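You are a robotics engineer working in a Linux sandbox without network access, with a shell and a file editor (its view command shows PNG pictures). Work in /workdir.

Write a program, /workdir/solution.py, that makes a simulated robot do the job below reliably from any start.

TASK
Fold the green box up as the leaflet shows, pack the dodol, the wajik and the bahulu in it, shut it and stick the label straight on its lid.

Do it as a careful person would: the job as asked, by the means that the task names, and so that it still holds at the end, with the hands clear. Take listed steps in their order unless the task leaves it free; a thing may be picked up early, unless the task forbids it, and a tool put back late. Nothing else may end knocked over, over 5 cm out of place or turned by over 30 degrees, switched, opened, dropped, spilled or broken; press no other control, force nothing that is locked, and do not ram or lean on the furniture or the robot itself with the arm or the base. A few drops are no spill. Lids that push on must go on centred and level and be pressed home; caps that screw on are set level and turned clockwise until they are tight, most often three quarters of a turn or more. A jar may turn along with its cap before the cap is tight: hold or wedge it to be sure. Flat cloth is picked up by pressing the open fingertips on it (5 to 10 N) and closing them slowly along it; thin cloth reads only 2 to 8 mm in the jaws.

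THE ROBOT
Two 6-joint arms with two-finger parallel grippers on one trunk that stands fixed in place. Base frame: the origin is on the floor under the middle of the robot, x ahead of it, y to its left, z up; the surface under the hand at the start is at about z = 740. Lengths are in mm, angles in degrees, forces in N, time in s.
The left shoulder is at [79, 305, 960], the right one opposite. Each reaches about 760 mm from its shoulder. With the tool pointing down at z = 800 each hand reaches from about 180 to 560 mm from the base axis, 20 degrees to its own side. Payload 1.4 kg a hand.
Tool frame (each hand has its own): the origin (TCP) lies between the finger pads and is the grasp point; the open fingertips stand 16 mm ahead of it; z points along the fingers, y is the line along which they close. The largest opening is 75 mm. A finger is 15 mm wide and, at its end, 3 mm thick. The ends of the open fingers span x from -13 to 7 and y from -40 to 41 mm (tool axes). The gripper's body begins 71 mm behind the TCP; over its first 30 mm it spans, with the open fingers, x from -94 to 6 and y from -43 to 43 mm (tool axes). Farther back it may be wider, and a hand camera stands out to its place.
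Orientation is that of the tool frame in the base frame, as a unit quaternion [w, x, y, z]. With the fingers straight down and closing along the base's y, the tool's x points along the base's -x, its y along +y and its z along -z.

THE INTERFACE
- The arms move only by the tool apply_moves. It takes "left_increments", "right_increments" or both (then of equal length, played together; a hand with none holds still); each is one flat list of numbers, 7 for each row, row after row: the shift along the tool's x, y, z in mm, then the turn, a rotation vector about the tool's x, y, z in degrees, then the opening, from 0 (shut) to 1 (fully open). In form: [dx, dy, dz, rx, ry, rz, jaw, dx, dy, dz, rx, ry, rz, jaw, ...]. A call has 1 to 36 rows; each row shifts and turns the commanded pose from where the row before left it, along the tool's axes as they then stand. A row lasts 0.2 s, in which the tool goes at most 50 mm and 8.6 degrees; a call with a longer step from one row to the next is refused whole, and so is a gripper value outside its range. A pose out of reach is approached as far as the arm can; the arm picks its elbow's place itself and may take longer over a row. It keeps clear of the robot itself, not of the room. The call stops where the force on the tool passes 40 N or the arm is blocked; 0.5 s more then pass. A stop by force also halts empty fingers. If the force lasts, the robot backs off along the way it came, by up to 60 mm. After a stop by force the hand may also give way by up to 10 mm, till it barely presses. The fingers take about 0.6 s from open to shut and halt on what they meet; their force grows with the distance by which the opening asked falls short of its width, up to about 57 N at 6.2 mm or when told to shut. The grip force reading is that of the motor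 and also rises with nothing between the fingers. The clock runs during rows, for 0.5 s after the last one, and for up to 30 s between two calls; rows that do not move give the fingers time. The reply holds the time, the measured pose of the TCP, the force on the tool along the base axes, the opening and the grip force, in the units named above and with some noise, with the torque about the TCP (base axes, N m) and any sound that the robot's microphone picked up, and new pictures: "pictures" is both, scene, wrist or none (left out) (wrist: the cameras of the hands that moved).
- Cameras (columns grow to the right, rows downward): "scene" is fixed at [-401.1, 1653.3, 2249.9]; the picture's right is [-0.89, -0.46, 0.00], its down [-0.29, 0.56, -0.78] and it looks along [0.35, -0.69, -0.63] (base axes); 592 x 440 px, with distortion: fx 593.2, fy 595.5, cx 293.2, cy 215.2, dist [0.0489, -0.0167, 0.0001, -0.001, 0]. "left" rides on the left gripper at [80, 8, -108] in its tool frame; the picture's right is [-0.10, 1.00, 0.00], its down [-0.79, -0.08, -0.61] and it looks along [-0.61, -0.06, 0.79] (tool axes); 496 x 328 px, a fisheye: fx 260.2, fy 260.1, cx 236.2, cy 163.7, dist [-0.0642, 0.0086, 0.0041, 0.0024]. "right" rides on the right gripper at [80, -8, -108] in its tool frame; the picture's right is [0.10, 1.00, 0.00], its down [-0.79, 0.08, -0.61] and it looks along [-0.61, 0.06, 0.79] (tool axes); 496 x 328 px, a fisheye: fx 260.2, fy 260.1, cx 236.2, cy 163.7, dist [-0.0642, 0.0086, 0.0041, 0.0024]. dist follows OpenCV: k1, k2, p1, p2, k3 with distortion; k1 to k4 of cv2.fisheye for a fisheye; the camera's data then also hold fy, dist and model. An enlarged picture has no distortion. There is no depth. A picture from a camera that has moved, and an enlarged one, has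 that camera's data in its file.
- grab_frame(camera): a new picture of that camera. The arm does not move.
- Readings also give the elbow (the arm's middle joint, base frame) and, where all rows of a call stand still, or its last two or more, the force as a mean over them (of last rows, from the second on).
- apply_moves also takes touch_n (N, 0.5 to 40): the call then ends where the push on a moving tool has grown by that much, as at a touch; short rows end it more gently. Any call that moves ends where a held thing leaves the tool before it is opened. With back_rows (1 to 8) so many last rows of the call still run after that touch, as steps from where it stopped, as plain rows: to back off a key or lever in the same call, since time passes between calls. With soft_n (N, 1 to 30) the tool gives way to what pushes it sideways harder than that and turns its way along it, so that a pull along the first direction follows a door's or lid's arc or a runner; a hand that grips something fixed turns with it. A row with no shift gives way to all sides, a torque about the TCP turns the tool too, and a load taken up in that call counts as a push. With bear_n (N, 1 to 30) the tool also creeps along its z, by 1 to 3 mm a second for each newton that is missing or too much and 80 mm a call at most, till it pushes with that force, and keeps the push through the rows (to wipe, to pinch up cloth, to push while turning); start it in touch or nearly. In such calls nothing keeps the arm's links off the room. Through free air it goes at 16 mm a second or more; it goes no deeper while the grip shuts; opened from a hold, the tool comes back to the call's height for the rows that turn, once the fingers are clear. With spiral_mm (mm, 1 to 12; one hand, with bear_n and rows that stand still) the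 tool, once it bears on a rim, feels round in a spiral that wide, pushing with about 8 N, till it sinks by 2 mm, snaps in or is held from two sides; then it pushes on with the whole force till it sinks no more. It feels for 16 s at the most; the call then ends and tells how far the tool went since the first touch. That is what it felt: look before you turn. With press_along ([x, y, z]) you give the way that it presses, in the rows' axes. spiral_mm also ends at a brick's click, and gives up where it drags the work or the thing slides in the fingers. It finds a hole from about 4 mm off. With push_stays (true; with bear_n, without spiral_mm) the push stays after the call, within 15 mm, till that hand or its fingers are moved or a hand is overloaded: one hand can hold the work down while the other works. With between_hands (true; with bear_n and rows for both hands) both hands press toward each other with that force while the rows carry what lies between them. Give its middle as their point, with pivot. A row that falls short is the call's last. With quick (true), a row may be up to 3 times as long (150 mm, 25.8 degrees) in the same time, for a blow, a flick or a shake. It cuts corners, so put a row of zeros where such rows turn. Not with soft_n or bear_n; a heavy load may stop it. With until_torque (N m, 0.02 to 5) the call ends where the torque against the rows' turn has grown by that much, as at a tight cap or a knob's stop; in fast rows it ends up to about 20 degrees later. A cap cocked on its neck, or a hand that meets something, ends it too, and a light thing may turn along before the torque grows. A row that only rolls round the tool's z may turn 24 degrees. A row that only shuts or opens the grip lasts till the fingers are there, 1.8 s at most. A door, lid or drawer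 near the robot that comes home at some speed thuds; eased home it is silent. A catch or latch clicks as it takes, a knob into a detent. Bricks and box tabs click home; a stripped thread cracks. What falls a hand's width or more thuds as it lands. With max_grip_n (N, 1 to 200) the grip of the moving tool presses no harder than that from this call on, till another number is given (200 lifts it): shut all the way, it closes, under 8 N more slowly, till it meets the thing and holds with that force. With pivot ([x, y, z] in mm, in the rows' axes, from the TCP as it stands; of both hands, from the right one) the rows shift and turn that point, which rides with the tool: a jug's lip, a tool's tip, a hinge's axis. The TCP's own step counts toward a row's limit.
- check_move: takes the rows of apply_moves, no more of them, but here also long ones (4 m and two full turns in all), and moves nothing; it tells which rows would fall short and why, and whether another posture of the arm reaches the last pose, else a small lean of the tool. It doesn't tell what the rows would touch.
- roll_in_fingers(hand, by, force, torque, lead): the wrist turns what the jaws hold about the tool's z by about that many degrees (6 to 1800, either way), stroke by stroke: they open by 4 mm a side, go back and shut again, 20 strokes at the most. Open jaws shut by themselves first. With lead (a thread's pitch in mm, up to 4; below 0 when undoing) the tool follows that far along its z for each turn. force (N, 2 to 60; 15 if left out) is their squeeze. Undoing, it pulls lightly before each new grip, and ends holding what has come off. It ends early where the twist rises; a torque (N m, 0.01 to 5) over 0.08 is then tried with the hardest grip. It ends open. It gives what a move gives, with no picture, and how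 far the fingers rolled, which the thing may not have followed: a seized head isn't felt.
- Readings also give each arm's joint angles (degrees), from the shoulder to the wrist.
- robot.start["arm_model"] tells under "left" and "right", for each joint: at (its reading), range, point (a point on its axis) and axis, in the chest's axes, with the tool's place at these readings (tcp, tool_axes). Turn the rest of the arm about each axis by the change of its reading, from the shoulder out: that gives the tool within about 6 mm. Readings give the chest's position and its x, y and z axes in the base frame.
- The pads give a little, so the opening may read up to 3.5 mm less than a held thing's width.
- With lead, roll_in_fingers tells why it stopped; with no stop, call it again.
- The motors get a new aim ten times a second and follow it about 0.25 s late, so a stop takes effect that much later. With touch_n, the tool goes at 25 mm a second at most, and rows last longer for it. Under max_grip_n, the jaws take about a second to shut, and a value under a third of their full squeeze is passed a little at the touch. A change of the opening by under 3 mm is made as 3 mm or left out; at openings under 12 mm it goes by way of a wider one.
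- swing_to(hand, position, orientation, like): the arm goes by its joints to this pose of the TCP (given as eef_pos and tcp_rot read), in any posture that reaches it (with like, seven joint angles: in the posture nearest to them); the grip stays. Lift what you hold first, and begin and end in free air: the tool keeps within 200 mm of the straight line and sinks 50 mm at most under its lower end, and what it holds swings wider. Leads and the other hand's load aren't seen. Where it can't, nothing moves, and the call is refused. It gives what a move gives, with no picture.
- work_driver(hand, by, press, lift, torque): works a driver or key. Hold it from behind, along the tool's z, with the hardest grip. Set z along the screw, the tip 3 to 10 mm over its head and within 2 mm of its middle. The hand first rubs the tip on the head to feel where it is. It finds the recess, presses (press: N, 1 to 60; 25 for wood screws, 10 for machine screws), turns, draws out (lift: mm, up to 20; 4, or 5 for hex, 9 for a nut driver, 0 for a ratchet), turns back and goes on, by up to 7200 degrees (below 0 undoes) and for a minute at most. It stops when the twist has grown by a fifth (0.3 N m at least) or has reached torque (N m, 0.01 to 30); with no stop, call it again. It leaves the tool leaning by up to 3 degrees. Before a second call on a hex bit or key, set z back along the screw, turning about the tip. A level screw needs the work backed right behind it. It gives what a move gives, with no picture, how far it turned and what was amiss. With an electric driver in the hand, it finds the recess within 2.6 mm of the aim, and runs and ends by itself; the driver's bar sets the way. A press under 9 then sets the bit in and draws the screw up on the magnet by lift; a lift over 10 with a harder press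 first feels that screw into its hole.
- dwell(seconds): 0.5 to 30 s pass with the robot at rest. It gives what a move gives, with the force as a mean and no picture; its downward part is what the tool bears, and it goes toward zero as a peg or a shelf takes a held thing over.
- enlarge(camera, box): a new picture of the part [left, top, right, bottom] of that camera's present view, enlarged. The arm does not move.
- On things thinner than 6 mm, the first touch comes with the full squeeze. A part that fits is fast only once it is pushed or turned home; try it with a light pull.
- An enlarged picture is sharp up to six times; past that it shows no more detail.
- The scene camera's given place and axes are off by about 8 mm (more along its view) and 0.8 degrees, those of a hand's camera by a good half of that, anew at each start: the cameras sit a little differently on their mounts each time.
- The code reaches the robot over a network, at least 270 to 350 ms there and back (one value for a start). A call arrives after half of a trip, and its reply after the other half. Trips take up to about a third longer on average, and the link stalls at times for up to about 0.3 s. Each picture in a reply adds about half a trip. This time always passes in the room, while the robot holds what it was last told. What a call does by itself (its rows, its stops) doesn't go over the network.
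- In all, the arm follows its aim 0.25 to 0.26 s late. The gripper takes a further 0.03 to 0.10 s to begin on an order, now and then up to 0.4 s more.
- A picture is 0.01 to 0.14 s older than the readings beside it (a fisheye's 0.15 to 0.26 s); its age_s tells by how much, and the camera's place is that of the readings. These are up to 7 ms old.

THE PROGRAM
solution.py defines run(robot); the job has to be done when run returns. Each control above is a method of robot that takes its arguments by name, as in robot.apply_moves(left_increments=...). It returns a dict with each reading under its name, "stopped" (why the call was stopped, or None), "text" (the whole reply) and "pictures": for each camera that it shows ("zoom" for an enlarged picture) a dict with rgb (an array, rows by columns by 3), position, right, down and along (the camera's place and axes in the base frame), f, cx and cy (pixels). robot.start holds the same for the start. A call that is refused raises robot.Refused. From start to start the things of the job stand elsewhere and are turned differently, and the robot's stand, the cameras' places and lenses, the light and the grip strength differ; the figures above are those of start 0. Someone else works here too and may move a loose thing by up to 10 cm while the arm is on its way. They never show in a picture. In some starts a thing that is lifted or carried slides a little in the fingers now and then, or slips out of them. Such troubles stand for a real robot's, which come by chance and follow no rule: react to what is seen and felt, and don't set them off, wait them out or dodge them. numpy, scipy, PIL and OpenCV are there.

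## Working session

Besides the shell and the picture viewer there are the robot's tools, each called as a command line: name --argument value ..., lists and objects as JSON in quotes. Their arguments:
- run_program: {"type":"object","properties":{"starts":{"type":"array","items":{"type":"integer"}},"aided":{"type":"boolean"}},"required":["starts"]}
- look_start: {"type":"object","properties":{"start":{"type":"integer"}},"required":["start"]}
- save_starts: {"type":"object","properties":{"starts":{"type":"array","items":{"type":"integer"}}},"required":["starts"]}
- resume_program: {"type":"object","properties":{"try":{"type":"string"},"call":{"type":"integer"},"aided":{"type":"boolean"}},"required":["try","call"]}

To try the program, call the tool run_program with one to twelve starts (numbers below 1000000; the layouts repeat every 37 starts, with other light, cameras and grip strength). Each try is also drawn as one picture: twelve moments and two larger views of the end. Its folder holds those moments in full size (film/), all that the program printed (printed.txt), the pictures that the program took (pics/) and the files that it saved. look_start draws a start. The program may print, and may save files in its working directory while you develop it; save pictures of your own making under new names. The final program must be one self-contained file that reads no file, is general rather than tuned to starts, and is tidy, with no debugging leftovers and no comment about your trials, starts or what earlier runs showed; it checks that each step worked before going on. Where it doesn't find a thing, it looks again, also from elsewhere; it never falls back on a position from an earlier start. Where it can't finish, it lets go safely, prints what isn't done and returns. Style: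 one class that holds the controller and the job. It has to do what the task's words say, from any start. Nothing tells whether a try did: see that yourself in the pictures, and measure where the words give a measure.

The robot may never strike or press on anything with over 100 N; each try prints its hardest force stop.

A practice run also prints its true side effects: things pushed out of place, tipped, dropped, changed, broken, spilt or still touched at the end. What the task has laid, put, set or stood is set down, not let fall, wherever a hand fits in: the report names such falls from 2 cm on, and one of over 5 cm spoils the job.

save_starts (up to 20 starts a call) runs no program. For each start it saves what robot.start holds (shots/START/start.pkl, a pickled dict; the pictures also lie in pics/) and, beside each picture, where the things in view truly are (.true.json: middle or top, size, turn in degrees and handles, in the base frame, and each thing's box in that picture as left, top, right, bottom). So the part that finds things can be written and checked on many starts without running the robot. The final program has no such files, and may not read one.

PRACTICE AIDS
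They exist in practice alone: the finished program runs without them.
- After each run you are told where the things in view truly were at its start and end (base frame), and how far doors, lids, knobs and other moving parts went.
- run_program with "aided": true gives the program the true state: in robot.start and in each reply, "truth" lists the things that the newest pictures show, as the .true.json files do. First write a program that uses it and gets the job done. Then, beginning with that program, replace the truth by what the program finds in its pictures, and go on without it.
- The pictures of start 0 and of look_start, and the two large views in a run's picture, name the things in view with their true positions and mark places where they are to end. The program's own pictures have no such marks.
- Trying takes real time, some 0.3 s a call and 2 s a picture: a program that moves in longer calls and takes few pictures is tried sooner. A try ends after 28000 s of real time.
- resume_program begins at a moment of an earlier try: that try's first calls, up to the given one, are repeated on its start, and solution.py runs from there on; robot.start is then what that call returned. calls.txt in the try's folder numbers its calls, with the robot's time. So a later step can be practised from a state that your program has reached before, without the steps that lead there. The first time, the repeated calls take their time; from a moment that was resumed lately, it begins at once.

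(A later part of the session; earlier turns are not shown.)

```bash
cd /workdir && grep -n "margins" src/*.py | cut -c1-170; grep -n "^import\|^from" src/00_head.py; sed -n 1,40p src/10_arm.py
```

```text
src/10_arm.py:18:        self.margins = {}
src/30_plan.py:83:        jobs, margin = [], margin + self.margins.get(step.title, 0)
src/30_plan.py:138:            self.margins[job.step.title] = self.margins.get(job.step.title, 0) + 6
src/40_fold.py:475:            self.slack, self.margins = min(self.slack + 4, 32), {title: margin // 2 for title, margin in self.margins.items()}
src/40_fold.py:484:                self.margins[job.step.title] = self.margins.get(job.step.title, 0) + 6
src/50_pack.py:30:        jobs = [job for h in HANDS for job in self.variants(step, h, self.box, self.margins.get(step.title, 0), 60)]
src/50_pack.py:379:            margin = share * self.margins.get(step.title, 0)
6:import re
7:from contextlib import suppress
8:from copy import copy
9:from types import SimpleNamespace
11:import cv2
12:import numpy as np
13:from scipy.ndimage import map_coordinates
14:from scipy.sparse import coo_matrix
15:from scipy.sparse.csgraph import dijkstra
16:from scipy.spatial import cKDTree
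17:from scipy.spatial.transform import Rotation

    def __init__(self, robot):
        self.robot = robot
        self.reply = robot.start
        self.arms = {h: self.read_arm(h) for h in HANDS}
        self.build_blank()
        self.build_gripper()
        self.angles = dict.fromkeys(self.panels, 0.0)
        self.unsure = dict.fromkeys(list(self.panels)[1:], 0.2)
        self.box_places = []
        self.touched = True
        self.looks = []
        self.obstacles = {}
        self.things = {}
        self.packed = {}
        self.label_hold = None
        self.failures = {}
        self.margins = {}
        self.slack = 0
        self.clicks = 0
        self.table_edge = 0.0
        self.random = np.random.default_rng(0)
        for h in HANDS:
            self.resync(h)

    # ---------------------------------------------------------------- kinematics

    def read_arm(self, h):
        model = self.robot.start["arm_model"][h]
        used = [0, 1, 3, 4, 5, 6]
        chest = np.array(self.robot.start["chest position"]).round(-1)
        a = SimpleNamespace(at=np.array(model["at"])[used], range=np.array(model["range"])[used],
                            points=np.array(model["point"])[used] + chest,
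                            axes=unit(np.array(model["axis"])[used]))
        a.tool = pose(Rotation.from_matrix(np.transpose(model["tool_axes"])).as_matrix(),
                      model["tcp"] + chest) @ shift(0, 0, TIP)
        a.cross = np.cross(np.eye(3), a.axes[:, None])
        a.wrist = a.points[5] + a.axes[5] * dot(a.points[4] - a.points[5], a.axes[5])
        a.ahead = np.cross(a.axes[1], Z) * np.sign(dot(np.cross(a.axes[1], Z), a.points[1] - a.points[0]))
        a.mount = inv(self.read_pose(h)) @ camera_pose(self.robot.start["pictures"][h])
```

```bash
cd /workdir && cat > e53.py <<'EOF'
from ed import edit
edit('30_plan.py',
 (('''        """Makes sure, before anything is touched''', '''            raise Snag("the step would fall short: " + fault)'''),
  '''        """Makes sure, before anything is touched, that the robot will let the hands go through with a step.

        The check is coarser than the move itself, so a step that has often been turned down is tried all the same.
        """
        title = job.step.title
        fault = self.objection({job.hand: self.ways(job, sum(job.step.phases.values(), [])), **others})
        if fault and self.vetoes.count(title) < 4:
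            self.vetoes.append(title)
            self.margins[title] = self.margins.get(title, 0) + 6
'''))
edit('10_arm.py', ('''        self.margins = {}
''', '''        self.margins = {}
        self.vetoes = []
'''))
EOF
PYTHONPATH=. python3 e53.py; grep -n "def rehearse" -A14 src/30_plan.py
```

```text
134:    def rehearse(self, job, **others):
135-        """Makes sure, before anything is touched, that the robot will let the hands go through with a step.
136-
137-        The check is coarser than the move itself, so a step that has often been turned down is tried all the same.
138-        """
139-        title = job.step.title
140-        fault = self.objection({job.hand: self.ways(job, sum(job.step.phases.values(), [])), **others})
141-        if fault and self.vetoes.count(title) < 4:
142-            self.vetoes.append(title)
143-            self.margins[title] = self.margins.get(title, 0) + 6
144-            raise Snag("the step would fall short: " + fault)
145-
146-    def begin(self, job):
147-        """Brings a hand to its step, with a last look at the box from where it is done."""
148-        h, planned, angles = job.hand, self.box, dict(self.angles)
```

```bash
cd /workdir && ./mk.sh x2 && timeout 300 ./st.sh 22 2 3 2>&1 | tail -4; rm -rf src_044; cp -r src src_044; tail -3 solution.py | cut -c1-100; grep -n "^STEPS\|^LIMIT" solution.py
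```

```text
22 robot 145 s; real 82 s; calls 59
steps 3 fold
END Over()
[59] end t=145.1 B366,-58,741,-93,0 liw=27.1 riw=26.4
    Packer.wait(s, seconds)
    if vars(s).get('watch'): s.state(f'wait{seconds}', s.watch)
Dev.press_tabs, Dev.wait = _press_tabs, _wait
2857:LIMIT, STEPS, REPEAT = 2250, 150, 7.3
```

run_program --starts '[39,40,42,44,46,50,52,58,59,60,61,74]' --aided true

```text
start 39: the program ran to its end; ended at 2184 s after 801 calls; force stops 0; side effects: none; picture: runs/044_start39/film.png
truly, at the start (base frame, mm): green box middle [368.0, -205.0, 741.0], turned -57.0 degrees; dodol middle [448.0, 173.0, 749.0], turned 96.0 degrees; green box inside top [371.0, -202.0, 743.0], turned -57.0 degrees; wajik middle [352.0, 300.0, 749.0], turned -130.0 degrees; bahulu middle [301.0, 168.0, 749.0], turned 129.0 degrees; label middle [506.0, -430.0, 815.0], turned -124.0 degrees; green box front wall middle [297.0, -252.0, 741.0], turned to 0.0 degrees (shut 90.0, open 0.0); green box right front ear middle [363.0, -350.0, 741.0], turned to -0.0 degrees (shut 90.0, open 0.0); green box left front ear middle [232.0, -152.0, 741.0], turned to -0.0 degrees (shut 90.0, open 0.0); green box right outer wall middle [440.0, -313.0, 741.0], turned to -0.0 degrees (shut 90.0, open 0.0); green box left outer wall middle [296.0, -96.0, 741.0], turned to -0.0 degrees (shut 90.0, open 0.0); green box back wall middle [440.0, -157.0, 741.0], turned to -0.0 degrees (shut 90.0, open 0.0); green box left inner wall middle [258.0, -39.0, 741.0], turned to 0.0 degrees (shut 90.0, open 0.0); green box left back ear middle [373.0, -59.0, 741.0], turned to 0.0 degrees (shut 90.0, open 0.0); green box right wall top middle [459.0, -342.0, 741.0],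 turned to 0.0 degrees (shut 90.0, open 0.0); green box left wall top middle [277.0, -67.0, 741.0], turned to 0.0 degrees (shut 90.0, open 0.0)
truly, at the end (base frame, mm): wajik middle [454.0, -151.0, 752.0], turned -38.0 degrees; label middle [415.0, -100.0, 812.0], turned -43.0 degrees; green box lid middle [411.0, -108.0, 811.0], turned to 81.4 degrees (shut 90.0, open 0.0); green box left wall top middle [341.0, -43.0, 805.0], turned to 79.8 degrees (shut 90.0, open 0.0); green box left lid wing middle [345.0, -51.0, 788.0], turned to 89.6 degrees (shut 90.0, open 0.0); green box left inner wall middle [344.0, -46.0, 775.0], turned to 99.5 degrees (shut 90.0, open 0.0); green box left outer wall middle [338.0, -41.0, 773.0], turned to 89.6 degrees (shut 90.0, open 0.0); green box back wall middle [447.0, -70.0, 773.0], turned to 91.2 degrees (shut 90.0, open 0.0); green box tuck flap middle [375.0, -146.0, 790.0], turned to 97.3 degrees (shut 90.0, open 0.0); green box front wall middle [373.0, -148.0, 773.0], turned to 89.7 degrees (shut 90.0, open 0.0); green box right wall top middle [480.0, -174.0, 805.0], turned to 76.6 degrees (shut 90.0, open 0.0); green box right lid wing middle [472.0, -170.0, 788.0], turned to 88.9 degrees (shut 90.0, open 0.0); green box right inner wall middle [477.0, -171.0, 775.0], turned to 102.5 degrees (shut 90.0, open 0.0); green box right outer wall middle [482.0, -176.0, 773.0], turned to 89.7 degrees (shut 90.0, open 0.0); label feeder middle [542.0, -454.0, 777.0], turned -124.0 degrees; leaflet middle [808.0, -111.0, 873.0], turned -91.0 degrees
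truly, parts that move: green box front wall turns from 90 (shut) to 0 (open) degrees: 0 at the start, 0 to 139.1 on the way, 89.7 at the end; green box right front ear turns from 90 (shut) to 0 (open) degrees: -0 at the start, -6.3 to 127 on the way, 89.5 at the end; green box left front ear turns from 90 (shut) to 0 (open) degrees: -0 at the start, -6.3 to 133.7 on the way, 89.5 at the end; green box right outer wall turns from 90 (shut) to 0 (open) degrees: -0 at the start, -0.1 to 92.5 on the way, 89.7 at the end; green box left outer wall turns from 90 (shut) to 0 (open) degrees: -0 at the start, -1.2 to 90.5 on the way, 89.6 at the end; green box back wall turns from 90 (shut) to 0 (open) degrees: -0 at the start, -0 to 136.7 on the way, 91.2 at the end; green box left inner wall turns from 90 (shut) to 0 (open) degrees: 0 at the start, -0.4 to 139.9 on the way, 99.5 at the end; green box left back ear turns from 90 (shut) to 0 (open) degrees: 0 at the start, -3 to 130.9 on the way, 89.5 at the end

start 40: the program ran to its end; ended at 2277 s after 814 calls; force stops 1, the hardest at 40 N; side effects: none; picture: runs/044_start40/film.png
truly, at the start (base frame, mm): green box middle [425.0, -61.0, 741.0], turned 50.0 degrees; dodol middle [594.0, 240.0, 749.0], turned -135.0 degrees; green box inside top [422.0, -59.0, 743.0], turned 50.0 degrees; wajik middle [632.0, 362.0, 749.0], turned 104.0 degrees; bahulu middle [391.0, 324.0, 749.0], turned 154.0 degrees; label middle [432.0, -320.0, 815.0], turned -127.0 degrees; green box left back ear middle [285.0, -98.0, 741.0], turned to 0.0 degrees (shut 90.0, open 0.0); green box left outer wall middle [342.0, -161.0, 741.0], turned to -0.0 degrees (shut 90.0, open 0.0); green box back wall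 middle [360.0, -6.0, 741.0], turned to -0.0 degrees (shut 90.0, open 0.0); green box left wall top middle [320.0, -188.0, 741.0], turned to 0.0 degrees (shut 90.0, open 0.0); green box left lid wing middle [225.0, -37.0, 741.0], turned to -0.0 degrees (shut 90.0, open 0.0); green box left inner wall middle [298.0, -214.0, 741.0], turned to 0.0 degrees (shut 90.0, open 0.0); green box lid middle [295.0, 48.0, 741.0], turned to -0.0 degrees (shut 90.0, open 0.0); green box left front ear middle [414.0, -206.0, 741.0], turned to -0.0 degrees (shut 90.0, open 0.0); green box front wall middle [491.0, -116.0, 741.0], turned to 0.0 degrees (shut 90.0, open 0.0); green box right back ear middle [437.0, 84.0, 741.0], turned to 0.0 degrees (shut 90.0, open 0.0)
truly, at the end (base frame, mm): green box middle [417.0, 174.0, 741.0], turned -23.0 degrees; dodol middle [384.0, 187.0, 752.0], turned -23.0 degrees; green box inside top [418.0, 178.0, 743.0], turned -23.0 degrees; wajik middle [513.0, 508.0, 749.0], turned 109.0 degrees; bahulu middle [391.0, 359.0, 749.0], turned 160.0 degrees; label middle [432.0, -320.0, 815.0], turned -127.0 degrees; green box lid middle [438.0, 225.0, 857.0], turned to -0.4 degrees (shut 90.0, open 0.0); green box left lid wing middle [337.0, 267.0, 857.0], turned to 1.3 degrees (shut 90.0, open 0.0); green box tuck flap middle [436.0, 219.0, 936.0], turned to 14.1 degrees (shut 90.0, open 0.0); green box back wall middle [438.0, 224.0, 773.0], turned to 89.6 degrees (shut 90.0, open 0.0); label feeder middle [467.0, -345.0, 777.0], turned -127.0 degrees; green box right lid wing middle [540.0, 182.0, 857.0], turned to 0.3 degrees (shut 90.0, open 0.0); green box left wall top middle [329.0, 211.0, 805.0], turned to 89.6 degrees (shut 90.0, open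 0.0); green box left outer wall middle [326.0, 212.0, 773.0], turned to 89.6 degrees (shut 90.0, open 0.0); green box right wall top middle [504.0, 137.0, 805.0], turned to 84.5 degrees (shut 90.0, open 0.0); green box right inner wall middle [501.0, 138.0, 774.0], turned to 94.8 degrees (shut 90.0, open 0.0)
truly, parts that move: green box left back ear turns from 90 (shut) to 0 (open) degrees: 0 at the start, -1.5 to 128.4 on the way, 89.5 at the end; green box left outer wall turns from 90 (shut) to 0 (open) degrees: -0 at the start, -0.6 to 90.5 on the way, 89.6 at the end; green box back wall turns from 90 (shut) to 0 (open) degrees: -0 at the start, -0.1 to 142.5 on the way, 89.6 at the end; green box left wall top turns from 90 (shut) to 0 (open) degrees: 0 at the start, -3.1 to 90.9 on the way, 89.6 at the end; green box left lid wing turns from 90 (shut) to 0 (open) degrees: -0 at the start, -0.1 to 1.5 on the way, 1.3 at the end; green box left inner wall turns from 90 (shut) to 0 (open) degrees: 0 at the start, -0.3 to 139.8 on the way, 89.7 at the end; green box lid turns from 90 (shut) to 0 (open) degrees: -0 at the start, -1.1 to 10 on the way, -0.4 at the end; green box left front ear turns from 90 (shut) to 0 (open) degrees: -0 at the start, -9.3 to 125.6 on the way, 89.5 at the end

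start 42: the program ran to its end; ended at 1993 s after 743 calls; force stops 0; side effects: none; picture: runs/044_start42/film.png
truly, at the start (base frame, mm): green box middle [461.0, 50.0, 741.0], turned 141.0 degrees; dodol middle [574.0, 288.0, 749.0], turned 101.0 degrees; green box inside top [458.0, 47.0, 743.0], turned 141.0 degrees; wajik middle [310.0, 352.0, 749.0], turned 12.0 degrees; bahulu middle [222.0, 249.0, 749.0], turned -156.0 degrees; label middle [351.0, -298.0, 815.0], turned -94.0 degrees; green box right inner wall middle [305.0, 174.0, 741.0], turned to 0.0 degrees (shut 90.0, open 0.0); green box right wall top middle [332.0, 153.0, 741.0], turned to 0.0 degrees (shut 90.0, open 0.0); green box right outer wall middle [359.0, 131.0, 741.0], turned to -0.0 degrees (shut 90.0, open 0.0); green box right front ear middle [420.0, 190.0, 741.0], turned to -0.0 degrees (shut 90.0, open 0.0); green box right lid wing middle [269.0, -14.0, 741.0], turned to 0.0 degrees (shut 90.0, open 0.0); green box right back ear middle [316.0, 58.0, 741.0], turned to 0.0 degrees (shut 90.0, open 0.0); green box tuck flap middle [305.0, -145.0, 741.0], turned to -0.0 degrees (shut 90.0, open 0.0); green box lid middle [355.0, -82.0, 741.0], turned to -0.0 degrees (shut 90.0, open 0.0); green box back wall middle [408.0, -17.0, 741.0], turned to -0.0 degrees (shut 90.0, open 0.0); green box front wall middle [514.0, 117.0, 741.0], turned to 0.0 degrees (shut 90.0, open 0.0)
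truly, at the end (base frame, mm): label middle [409.0, -36.0, 804.0], turned -1.0 degrees; green box right wall top middle [320.0, -39.0, 805.0], turned to 80.2 degrees (shut 90.0, open 0.0); green box lid middle [415.0, -42.0, 802.0], turned to 91.4 degrees (shut 90.0, open 0.0); green box front wall middle [417.0, 13.0, 773.0], turned to 89.3 degrees (shut 90.0, open 0.0); green box tuck flap middle [416.0, 10.0, 772.0], turned to 88.2 degrees (shut 90.0, open 0.0); green box right front ear middle [321.0, -9.0, 772.0], turned to 89.5 degrees (shut 90.0, open 0.0); green box right lid wing middle [329.0, -41.0, 779.0], turned to 92.0 degrees (shut 90.0, open 0.0); green box right inner wall middle [324.0, -39.0, 775.0], turned to 99.0 degrees (shut 90.0, open 0.0); green box right outer wall middle [317.0, -39.0, 773.0], turned to 89.6 degrees (shut 90.0, open 0.0); green box back wall middle [414.0, -95.0, 773.0], turned to 91.1 degrees (shut 90.0, open 0.0); green box left wall top middle [510.0, -44.0, 805.0], turned to 84.9 degrees (shut 90.0, open 0.0); green box left lid wing middle [501.0, -45.0, 779.0], turned to 92.3 degrees (shut 90.0, open 0.0); green box left inner wall middle [507.0, -44.0, 774.0], turned to 94.4 degrees (shut 90.0, open 0.0); green box left outer wall middle [514.0, -44.0, 773.0], turned to 89.6 degrees (shut 90.0, open 0.0); label feeder middle [394.0, -301.0, 777.0], turned -94.0 degrees; leaflet middle [796.0, 41.0, 873.0], turned -83.0 degrees
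truly, parts that move: green box right inner wall turns from 90 (shut) to 0 (open) degrees: 0 at the start, -0.3 to 139.9 on the way, 99 at the end; green box right wall top turns from 90 (shut) to 0 (open) degrees: 0 at the start, -3.3 to 81 on the way, 80.2 at the end; green box right outer wall turns from 90 (shut) to 0 (open) degrees: -0 at the start, -0.2 to 90.5 on the way, 89.6 at the end; green box right front ear turns from 90 (shut) to 0 (open) degrees: -0 at the start, -8.3 to 125 on the way, 89.5 at the end; green box right lid wing turns from 90 (shut) to 0 (open) degrees: 0 at the start, 0 to 154 on the way, 92 at the end; green box right back ear turns from 90 (shut) to 0 (open) degrees: 0 at the start, -10.1 to 131.2 on the way, 89.5 at the end; green box tuck flap turns from 90 (shut) to 0 (open) degrees: -0 at the start, -31.8 to 143.3 on the way, 88.2 at the end; green box lid turns from 90 (shut) to 0 (open) degrees: -0 at the start, -2.2 to 91.5 on the way, 91.4 at the end

start 44: the program ran to its end; ended at 2160 s after 859 calls; force stops 0; side effects: none; picture: runs/044_start44/film.png
truly, at the start (base frame, mm): green box middle [438.0, -87.0, 741.0], turned -5.0 degrees; dodol middle [251.0, 119.0, 749.0], turned -156.0 degrees; green box inside top [438.0, -83.0, 743.0], turned -5.0 degrees; wajik middle [406.0, 273.0, 749.0], turned -165.0 degrees; bahulu middle [267.0, 279.0, 749.0], turned 99.0 degrees; label middle [509.0, -365.0, 815.0], turned -96.0 degrees; green box left front ear middle [313.0, -161.0, 741.0], turned to -0.0 degrees (shut 90.0, open 0.0); green box left outer wall middle [308.0, -76.0, 741.0], turned to -0.0 degrees (shut 90.0, open 0.0); green box left wall top middle [274.0, -73.0,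 741.0], turned to 0.0 degrees (shut 90.0, open 0.0); green box left lid wing middle [342.0, 91.0, 741.0], turned to 0.0 degrees (shut 90.0, open 0.0); green box left inner wall middle [240.0, -70.0, 741.0], turned to 0.0 degrees (shut 90.0, open 0.0); green box front wall middle [431.0, -172.0, 741.0], turned to 0.0 degrees (shut 90.0, open 0.0); green box left back ear middle [327.0, 7.0, 741.0], turned to 0.0 degrees (shut 90.0, open 0.0); green box back wall middle [445.0, -2.0, 741.0], turned to -0.0 degrees (shut 90.0, open 0.0); green box lid middle [452.0, 82.0, 741.0], turned to -0.0 degrees (shut 90.0, open 0.0); green box tuck flap middle [459.0, 162.0, 741.0], turned to -0.0 degrees (shut 90.0, open 0.0)
truly, at the end (base frame, mm): green box middle [434.0, -161.0, 741.0], turned -114.0 degrees; dodol middle [450.0, -106.0, 752.0], turned 61.0 degrees; wajik middle [400.0, -218.0, 752.0], turned -114.0 degrees; bahulu middle [422.0, -164.0, 752.0], turned 66.0 degrees; label middle [509.0, -365.0, 815.0], turned -96.0 degrees; green box tuck flap middle [392.0, -142.0, 854.0], turned to 86.1 degrees (shut 90.0, open 0.0); green box lid middle [446.0, -167.0, 839.0], turned to 47.3 degrees (shut 90.0, open 0.0); green box left lid wing middle [467.0, -82.0, 822.0], turned to 92.0 degrees (shut 90.0, open 0.0); green box right lid wing middle [396.0, -240.0, 822.0], turned to 90.1 degrees (shut 90.0, open 0.0); green box front wall middle [384.0, -139.0, 773.0], turned to 89.4 degrees (shut 90.0, open 0.0); green box left wall top middle [473.0, -74.0, 805.0], turned to 76.3 degrees (shut 90.0, open 0.0); green box right wall top middle [395.0, -248.0, 805.0], turned to 80.6 degrees (shut 90.0, open 0.0); green box back wall middle [482.0, -183.0, 773.0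], turned to 91.2 degrees (shut 90.0, open 0.0); green box left inner wall middle [471.0, -78.0, 775.0], turned to 102.9 degrees (shut 90.0, open 0.0); green box right inner wall middle [396.0, -244.0, 775.0], turned to 98.7 degrees (shut 90.0, open 0.0); green box left outer wall middle [474.0, -71.0, 773.0], turned to 89.7 degrees (shut 90.0, open 0.0)
truly, parts that move: green box left front ear turns from 90 (shut) to 0 (open) degrees: -0 at the start, -9.3 to 125.1 on the way, 89.5 at the end; green box left outer wall turns from 90 (shut) to 0 (open) degrees: -0 at the start, -0 to 90.5 on the way, 89.7 at the end; green box left wall top turns from 90 (shut) to 0 (open) degrees: 0 at the start, -2.5 to 80.8 on the way, 76.3 at the end; green box left lid wing turns from 90 (shut) to 0 (open) degrees: 0 at the start, -10.7 to 154.2 on the way, 92 at the end; green box left inner wall turns from 90 (shut) to 0 (open) degrees: 0 at the start, -0.3 to 127.3 on the way, 102.9 at the end; green box front wall turns from 90 (shut) to 0 (open) degrees: 0 at the start, 0 to 140.9 on the way, 89.4 at the end; green box left back ear turns from 90 (shut) to 0 (open) degrees: 0 at the start, -10.2 to 128.7 on the way, 89.5 at the end; green box back wall turns from 90 (shut) to 0 (open) degrees: -0 at the start, -0.1 to 141 on the way, 91.2 at the end

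start 46: the program ran to its end; ended at 2277 s after 692 calls; force stops 0; side effects: none; picture: runs/044_start46/film.png
truly, at the start (base frame, mm): green box middle [311.0, 24.0, 741.0], turned -86.0 degrees; dodol middle [483.0, 202.0, 749.0], turned -97.0 degrees; green box inside top [315.0, 25.0, 743.0], turned -86.0 degrees; wajik middle [446.0, 346.0, 749.0], turned 127.0 degrees; bahulu middle [280.0, 440.0, 749.0], turned -47.0 degrees; label middle [361.0, -349.0, 815.0], turned -69.0 degrees; green box right front ear middle [234.0, -99.0, 741.0], turned to -0.0 degrees (shut 90.0, open 0.0); green box right outer wall middle [319.0, -105.0, 741.0], turned to -0.0 degrees (shut 90.0, open 0.0); green box front wall middle [226.0, 19.0, 741.0], turned to 0.0 degrees (shut 90.0, open 0.0); green box right wall top middle [321.0, -140.0, 741.0], turned to 0.0 degrees (shut 90.0, open 0.0); green box left inner wall middle [299.0, 223.0, 741.0], turned to 0.0 degrees (shut 90.0, open 0.0); green box left wall top middle [301.0, 189.0, 741.0], turned to 0.0 degrees (shut 90.0, open 0.0); green box right back ear middle [402.0, -89.0, 741.0], turned to 0.0 degrees (shut 90.0, open 0.0); green box right inner wall middle [323.0, -174.0, 741.0], turned to 0.0 degrees (shut 90.0, open 0.0); green box back wall middle [396.0, 30.0, 741.0], turned to -0.0 degrees (shut 90.0, open 0.0); green box left outer wall middle [303.0, 154.0, 741.0], turned to -0.0 degrees (shut 90.0, open 0.0)
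truly, at the end (base frame, mm): green box middle [370.0, 34.0, 741.0], turned -97.0 degrees; dodol middle [500.0, 240.0, 749.0], turned -98.0 degrees; green box inside top [374.0, 33.0, 743.0], turned -97.0 degrees; wajik middle [446.0, 346.0, 749.0], turned 127.0 degrees; bahulu middle [280.0, 440.0, 749.0], turned -47.0 degrees; label middle [361.0, -349.0, 815.0], turned -69.0 degrees; green box right inner wall middle [357.0, -79.0, 814.0], turned to 71.4 degrees (shut 90.0, open 0.0); green box left inner wall middle [392.0, 215.0, 769.0], turned to 61.3 degrees (shut 90.0, open 0.0); green box left front ear middle [345.0, 140.0, 775.0], turned to 71.8 degrees (shut 90.0, open 0.0); green box left wall top middle [390.0, 198.0, 742.0], turned to 0.8 degrees (shut 90.0, open 0.0); green box left outer wall middle [386.0, 163.0, 741.0], turned to -0.0 degrees (shut 90.0, open 0.0); green box right wall top middle [354.0, -104.0, 794.0], turned to 24.0 degrees (shut 90.0, open 0.0); green box left back ear middle [425.0, 132.0, 777.0], turned to 68.4 degrees (shut 90.0, open 0.0); green box right back ear middle [399.0, -72.0, 777.0], turned to 72.8 degrees (shut 90.0, open 0.0); green box right lid wing middle [446.0, -86.0, 851.0], turned to -1.2 degrees (shut 90.0, open 0.0); green box right front ear middle [322.0, -61.0, 776.0], turned to 77.7 degrees (shut 90.0, open 0.0)
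truly, parts that move: green box right front ear turns from 90 (shut) to 0 (open) degrees: -0 at the start, -8.3 to 126.6 on the way, 77.7 at the end; green box right outer wall turns from 90 (shut) to 0 (open) degrees: -0 at the start, -0.3 to 94.4 on the way, 90.2 at the end; green box front wall turns from 90 (shut) to 0 (open) degrees: 0 at the start, 0 to 140.4 on the way, 83.5 at the end; green box right wall top turns from 90 (shut) to 0 (open) degrees: 0 at the start, -1.9 to 48 on the way, 24 at the end; green box left inner wall turns from 90 (shut) to 0 (open) degrees: 0 at the start, -0.3 to 122.4 on the way, 61.3 at the end; green box left wall top turns from 90 (shut) to 0 (open) degrees: 0 at the start, -0.8 to 12.9 on the way, 0.8 at the end; green box right back ear turns from 90 (shut) to 0 (open) degrees: 0 at the start, -9.6 to 110.5 on the way, 72.8 at the end; green box right inner wall turns from 90 (shut) to 0 (open) degrees: 0 at the start, -0.3 to 122.4 on the way, 71.4 at the end

start 50: the program ran to its end; ended at 1994 s after 724 calls; force stops 1, the hardest at 46 N; side effects: none; picture: runs/044_start50/film.png
truly, at the start (base frame, mm): green box middle [419.0, 20.0, 741.0], turned 156.0 degrees; dodol middle [578.0, 381.0, 749.0], turned 107.0 degrees; green box inside top [417.0, 17.0, 743.0], turned 156.0 degrees; wajik middle [562.0, 247.0, 749.0], turned 161.0 degrees; bahulu middle [400.0, 222.0, 749.0], turned 97.0 degrees; label middle [435.0, -444.0, 815.0], turned -57.0 degrees; green box right lid wing middle [250.0, -91.0, 741.0], turned to 0.0 degrees (shut 90.0, open 0.0); green box right back ear middle [276.0, -9.0, 741.0], turned to 0.0 degrees (shut 90.0, open 0.0); green box lid middle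 [351.0, -135.0, 741.0], turned to -0.0 degrees (shut 90.0, open 0.0); green box back wall middle [384.0, -58.0, 741.0], turned to -0.0 degrees (shut 90.0, open 0.0); green box right outer wall middle [300.0, 72.0, 741.0], turned to -0.0 degrees (shut 90.0, open 0.0); green box right front ear middle [344.0, 145.0, 741.0], turned to -0.0 degrees (shut 90.0, open 0.0); green box right wall top middle [268.0, 86.0, 741.0], turned to -0.0 degrees (shut 90.0, open 0.0); green box tuck flap middle [319.0, -209.0, 741.0], turned to -0.0 degrees (shut 90.0, open 0.0); green box right inner wall middle [236.0, 100.0, 741.0], turned to -0.0 degrees (shut 90.0, open 0.0); green box front wall middle [453.0, 98.0, 741.0], turned to 0.0 degrees (shut 90.0, open 0.0)
truly, at the end (base frame, mm): green box middle [475.0, -4.0, 741.0], turned -53.0 degrees; dodol middle [433.0, 40.0, 752.0], turned 124.0 degrees; green box inside top [479.0, -2.0, 743.0], turned -53.0 degrees; wajik middle [507.0, -57.0, 752.0], turned 131.0 degrees; bahulu middle [474.0, -8.0, 752.0], turned 125.0 degrees; label middle [464.0, -14.0, 853.0], turned -54.0 degrees; green box tuck flap middle [426.0, -41.0, 861.0], turned to 39.5 degrees (shut 90.0, open 0.0); green box lid middle [483.0, 2.0, 834.0], turned to 54.3 degrees (shut 90.0, open 0.0); green box left lid wing middle [420.0, 63.0, 815.0], turned to 90.3 degrees (shut 90.0, open 0.0); green box left wall top middle [418.0, 72.0, 805.0], turned to 89.6 degrees (shut 90.0, open 0.0); green box left back ear middle [442.0, 90.0, 771.0], turned to 89.5 degrees (shut 90.0, open 0.0); green box back wall middle [518.0, 28.0, 773.0], turned to 91.1 degrees (shut 90.0, open 0.0); green box right lid wing middle [525.0, -76.0, 815.0], turned to 89.0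 degrees (shut 90.0, open 0.0); green box left inner wall middle [420.0, 69.0, 774.0], turned to 89.8 degrees (shut 90.0, open 0.0); green box left outer wall middle [416.0, 75.0, 773.0], turned to 89.6 degrees (shut 90.0, open 0.0); green box right wall top middle [533.0, -80.0, 805.0], turned to 77.5 degrees (shut 90.0, open 0.0)
truly, parts that move: green box right lid wing turns from 90 (shut) to 0 (open) degrees: 0 at the start, -1.1 to 155.5 on the way, 89 at the end; green box right back ear turns from 90 (shut) to 0 (open) degrees: 0 at the start, -7.3 to 125.7 on the way, 89.5 at the end; green box lid turns from 90 (shut) to 0 (open) degrees: -0 at the start, -0 to 87.4 on the way, 54.3 at the end; green box back wall turns from 90 (shut) to 0 (open) degrees: -0 at the start, -0.1 to 139.6 on the way, 91.1 at the end; green box right outer wall turns from 90 (shut) to 0 (open) degrees: -0 at the start, -0.1 to 94.5 on the way, 89.7 at the end; green box right front ear turns from 90 (shut) to 0 (open) degrees: -0 at the start, -11.9 to 128.3 on the way, 89.5 at the end; green box right wall top turns from 90 (shut) to 0 (open) degrees: -0 at the start, -3.9 to 81.8 on the way, 77.5 at the end; green box tuck flap turns from 90 (shut) to 0 (open) degrees: -0 at the start, -18.3 to 89.2 on the way, 39.5 at the end

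start 52: the program ran to its end; ended at 2118 s after 756 calls; force stops 0; side effects: none; picture: runs/044_start52/film.png
truly, at the start (base frame, mm): green box middle [514.0, 98.0, 741.0], turned 135.0 degrees; dodol middle [667.0, 267.0, 749.0], turned 68.0 degrees; green box inside top [512.0, 95.0, 743.0], turned 135.0 degrees; wajik middle [398.0, 494.0, 749.0], turned -56.0 degrees; bahulu middle [487.0, 371.0, 749.0], turned -44.0 degrees; label middle [536.0, -284.0, 815.0], turned -66.0 degrees; green box tuck flap middle [339.0, -80.0, 741.0], turned to -0.0 degrees (shut 90.0, open 0.0); green box right lid wing middle [317.0, 54.0, 741.0], turned to 0.0 degrees (shut 90.0, open 0.0); green box lid middle [395.0, -23.0, 741.0], turned to -0.0 degrees (shut 90.0, open 0.0); green box right back ear middle [371.0, 121.0, 741.0], turned to 0.0 degrees (shut 90.0, open 0.0); green box back wall middle [454.0, 37.0, 741.0], turned to -0.0 degrees (shut 90.0, open 0.0); green box left lid wing middle [474.0, -101.0, 741.0], turned to 0.0 degrees (shut 90.0, open 0.0); green box right outer wall middle [422.0, 189.0, 741.0], turned to -0.0 degrees (shut 90.0, open 0.0); green box left back ear middle [540.0, -46.0, 741.0], turned to 0.0 degrees (shut 90.0, open 0.0); green box right wall top middle [397.0, 213.0, 741.0], turned to 0.0 degrees (shut 90.0, open 0.0); green box right inner wall middle [373.0, 237.0, 741.0], turned to 0.0 degrees (shut 90.0, open 0.0)
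truly, at the end (base frame, mm): green box inside top [499.0, -43.0, 743.0], turned -144.0 degrees; label middle [488.0, -27.0, 815.0], turned 38.0 degrees; green box lid middle [497.0, -41.0, 811.0], turned to 82.2 degrees (shut 90.0, open 0.0); green box tuck flap middle [466.0, 1.0, 790.0], turned to 96.4 degrees (shut 90.0, open 0.0); green box right wall top middle [420.0, -96.0, 805.0], turned to 79.3 degrees (shut 90.0, open 0.0); green box right lid wing middle [427.0, -89.0, 788.0], turned to 93.7 degrees (shut 90.0, open 0.0); green box front wall middle [464.0, 4.0, 773.0], turned to 89.8 degrees (shut 90.0, open 0.0); green box back wall middle [528.0, -83.0, 773.0], turned to 90.4 degrees (shut 90.0, open 0.0); green box right inner wall middle [423.0, -94.0, 775.0], turned to 99.9 degrees (shut 90.0, open 0.0); green box left wall top middle [573.0, 17.0, 805.0], turned to 75.7 degrees (shut 90.0, open 0.0); green box right outer wall middle [417.0, -98.0, 773.0], turned to 89.7 degrees (shut 90.0, open 0.0); green box left inner wall middle [570.0, 15.0, 775.0], turned to 103.4 degrees (shut 90.0, open 0.0); green box left outer wall middle [576.0, 19.0, 773.0], turned to 89.7 degrees (shut 90.0, open 0.0); label feeder middle [576.0, -267.0, 777.0], turned -66.0 degrees; leaflet middle [886.0, -62.0, 873.0], turned -88.0 degrees
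truly, parts that move: green box tuck flap turns from 90 (shut) to 0 (open) degrees: -0 at the start, -13.2 to 128.4 on the way, 96.4 at the end; green box right lid wing turns from 90 (shut) to 0 (open) degrees: 0 at the start, 0 to 157.2 on the way, 93.7 at the end; green box lid turns from 90 (shut) to 0 (open) degrees: -0 at the start, -0.9 to 82.2 on the way, 82.2 at the end; green box right back ear turns from 90 (shut) to 0 (open) degrees: 0 at the start, -8 to 129.8 on the way, 89.5 at the end; green box back wall turns from 90 (shut) to 0 (open) degrees: -0 at the start, -0.2 to 145.2 on the way, 90.4 at the end; green box left lid wing turns from 90 (shut) to 0 (open) degrees: 0 at the start, 0 to 154.2 on the way, 91.7 at the end; green box right outer wall turns from 90 (shut) to 0 (open) degrees: -0 at the start, -7.4 to 90.5 on the way, 89.7 at the end; green box left back ear turns from 90 (shut) to 0 (open) degrees: 0 at the start, -20.5 to 109.5 on the way, 89.5 at the end

start 58: the program ran to its end; ended at 2252 s after 766 calls; force stops 0; side effects: none; picture: runs/044_start58/film.png
truly, at the start (base frame, mm): green box middle [324.0, -73.0, 741.0], turned -74.0 degrees; dodol middle [523.0, 227.0, 749.0], turned -177.0 degrees; green box inside top [328.0, -72.0, 743.0], turned -74.0 degrees; wajik middle [301.0, 406.0, 749.0], turned -122.0 degrees; bahulu middle [433.0, 231.0, 749.0], turned -87.0 degrees; label middle [482.0, -347.0, 815.0], turned -82.0 degrees; green box front wall middle [242.0, -97.0, 741.0], turned to 0.0 degrees (shut 90.0, open 0.0); green box left front ear middle [211.0, 18.0, 741.0], turned to -0.0 degrees (shut 90.0, open 0.0); green box left inner wall middle [270.0, 118.0, 741.0],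 turned to 0.0 degrees (shut 90.0, open 0.0); green box left outer wall middle [289.0, 52.0, 741.0], turned to -0.0 degrees (shut 90.0, open 0.0); green box left wall top middle [279.0, 85.0, 741.0], turned to 0.0 degrees (shut 90.0, open 0.0); green box back wall middle [407.0, -50.0, 741.0], turned to -0.0 degrees (shut 90.0, open 0.0); green box right front ear middle [276.0, -210.0, 741.0], turned to -0.0 degrees (shut 90.0, open 0.0); green box right outer wall middle [360.0, -198.0, 741.0], turned to -0.0 degrees (shut 90.0, open 0.0); green box left back ear middle [373.0, 64.0, 741.0], turned to 0.0 degrees (shut 90.0, open 0.0); green box right wall top middle [370.0, -232.0, 741.0], turned to 0.0 degrees (shut 90.0, open 0.0)
truly, at the end (base frame, mm): green box middle [516.0, -96.0, 741.0], turned -46.0 degrees; dodol middle [523.0, 227.0, 749.0], turned -177.0 degrees; green box inside top [519.0, -93.0, 743.0], turned -46.0 degrees; wajik middle [301.0, 406.0, 749.0], turned -122.0 degrees; bahulu middle [433.0, 231.0, 749.0], turned -87.0 degrees; label middle [482.0, -347.0, 815.0], turned -82.0 degrees; green box left lid wing middle [477.0, 20.0, 857.0], turned to -1.3 degrees (shut 90.0, open 0.0); green box left wall top middle [450.0, -27.0, 805.0], turned to 79.1 degrees (shut 90.0, open 0.0); green box left back ear middle [473.0, -5.0, 773.0], turned to 89.5 degrees (shut 90.0, open 0.0); green box left outer wall middle [447.0, -25.0, 773.0], turned to 89.6 degrees (shut 90.0, open 0.0); green box left inner wall middle [452.0, -30.0, 775.0], turned to 100.1 degrees (shut 90.0, open 0.0); green box left front ear middle [427.0, -49.0, 773.0], turned to 89.5 degrees (shut 90.0, open 0.0); green box front wall middle [476.0, -134.0, 773.0],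 turned to 87.3 degrees (shut 90.0, open 0.0); green box tuck flap middle [546.0, -66.0, 936.0], turned to 3.9 degrees (shut 90.0, open 0.0); green box lid middle [553.0, -60.0, 857.0], turned to 8.2 degrees (shut 90.0, open 0.0); green box right front ear middle [565.0, -201.0, 772.0], turned to 50.9 degrees (shut 90.0, open 0.0)
truly, parts that move: green box front wall turns from 90 (shut) to 0 (open) degrees: 0 at the start, 0 to 140.3 on the way, 87.3 at the end; green box left front ear turns from 90 (shut) to 0 (open) degrees: -0 at the start, -47.5 to 137.4 on the way, 89.5 at the end; green box left inner wall turns from 90 (shut) to 0 (open) degrees: 0 at the start, -55 to 140 on the way, 100.1 at the end; green box left outer wall turns from 90 (shut) to 0 (open) degrees: -0 at the start, -14.4 to 90.5 on the way, 89.6 at the end; green box left wall top turns from 90 (shut) to 0 (open) degrees: 0 at the start, -2.6 to 80.2 on the way, 79.1 at the end; green box back wall turns from 90 (shut) to 0 (open) degrees: -0 at the start, -0 to 140.8 on the way, 87.3 at the end; green box right front ear turns from 90 (shut) to 0 (open) degrees: -0 at the start, -8 to 125 on the way, 50.9 at the end; green box right outer wall turns from 90 (shut) to 0 (open) degrees: -0 at the start, -0.1 to 94.1 on the way, 9.7 at the end

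start 59: the program ran to its end; ended at 1755 s after 694 calls; force stops 0; side effects: none; picture: runs/044_start59/film.png
truly, at the start (base frame, mm): green box middle [305.0, -53.0, 741.0], turned -88.0 degrees; dodol middle [567.0, 133.0, 749.0], turned -11.0 degrees; green box inside top [309.0, -52.0, 743.0], turned -88.0 degrees; wajik middle [459.0, 240.0, 749.0], turned 154.0 degrees; bahulu middle [288.0, 271.0, 749.0], turned -12.0 degrees; label middle [579.0, -324.0, 815.0], turned -128.0 degrees; green box right back ear middle [392.0, -169.0, 741.0], turned to 0.0 degrees (shut 90.0, open 0.0); green box right outer wall middle [309.0, -183.0, 741.0], turned to -0.0 degrees (shut 90.0, open 0.0); green box right wall top middle [310.0, -217.0, 741.0], turned to 0.0 degrees (shut 90.0, open 0.0); green box right inner wall middle [311.0, -252.0, 741.0], turned to 0.0 degrees (shut 90.0, open 0.0); green box right lid wing middle [478.0, -157.0, 741.0], turned to 0.0 degrees (shut 90.0, open 0.0); green box back wall middle [390.0, -50.0, 741.0], turned to -0.0 degrees (shut 90.0, open 0.0); green box right front ear middle [224.0, -174.0, 741.0], turned to -0.0 degrees (shut 90.0, open 0.0); green box lid middle [474.0, -47.0, 741.0], turned to -0.0 degrees (shut 90.0, open 0.0); green box front wall middle [219.0, -55.0, 741.0], turned to -0.0 degrees (shut 90.0, open 0.0); green box tuck flap middle [554.0, -45.0, 741.0], turned to -0.0 degrees (shut 90.0, open 0.0)
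truly, at the end (base frame, mm): green box middle [378.0, -64.0, 741.0], turned -54.0 degrees; label middle [382.0, -61.0, 804.0], turned -55.0 degrees; green box left wall top middle [323.0, 14.0, 805.0], turned to 76.5 degrees (shut 90.0, open 0.0); green box lid middle [379.0, -64.0, 802.0], turned to 91.3 degrees (shut 90.0, open 0.0); green box left lid wing middle [329.0, 7.0, 779.0], turned to 92.7 degrees (shut 90.0, open 0.0); green box left inner wall middle [325.0, 11.0, 775.0], turned to 102.7 degrees (shut 90.0, open 0.0); green box left outer wall middle [321.0, 16.0, 773.0], turned to 89.7 degrees (shut 90.0, open 0.0); green box back wall middle [422.0, -33.0, 773.0], turned to 91.2 degrees (shut 90.0, open 0.0); green box left front ear middle [298.0, -4.0, 772.0], turned to 89.5 degrees (shut 90.0, open 0.0); green box tuck flap middle [337.0, -94.0, 772.0], turned to 88.3 degrees (shut 90.0, open 0.0); green box front wall middle [334.0, -95.0, 773.0], turned to 89.2 degrees (shut 90.0, open 0.0); green box right wall top middle [434.0, -141.0, 805.0], turned to 80.1 degrees (shut 90.0, open 0.0); green box right lid wing middle [429.0, -133.0, 779.0], turned to 91.5 degrees (shut 90.0, open 0.0); green box right inner wall middle [432.0, -138.0, 775.0], turned to 99.1 degrees (shut 90.0, open 0.0); green box right outer wall middle [436.0, -144.0, 773.0], turned to 89.6 degrees (shut 90.0, open 0.0); label feeder middle [614.0, -350.0, 777.0], turned -128.0 degrees
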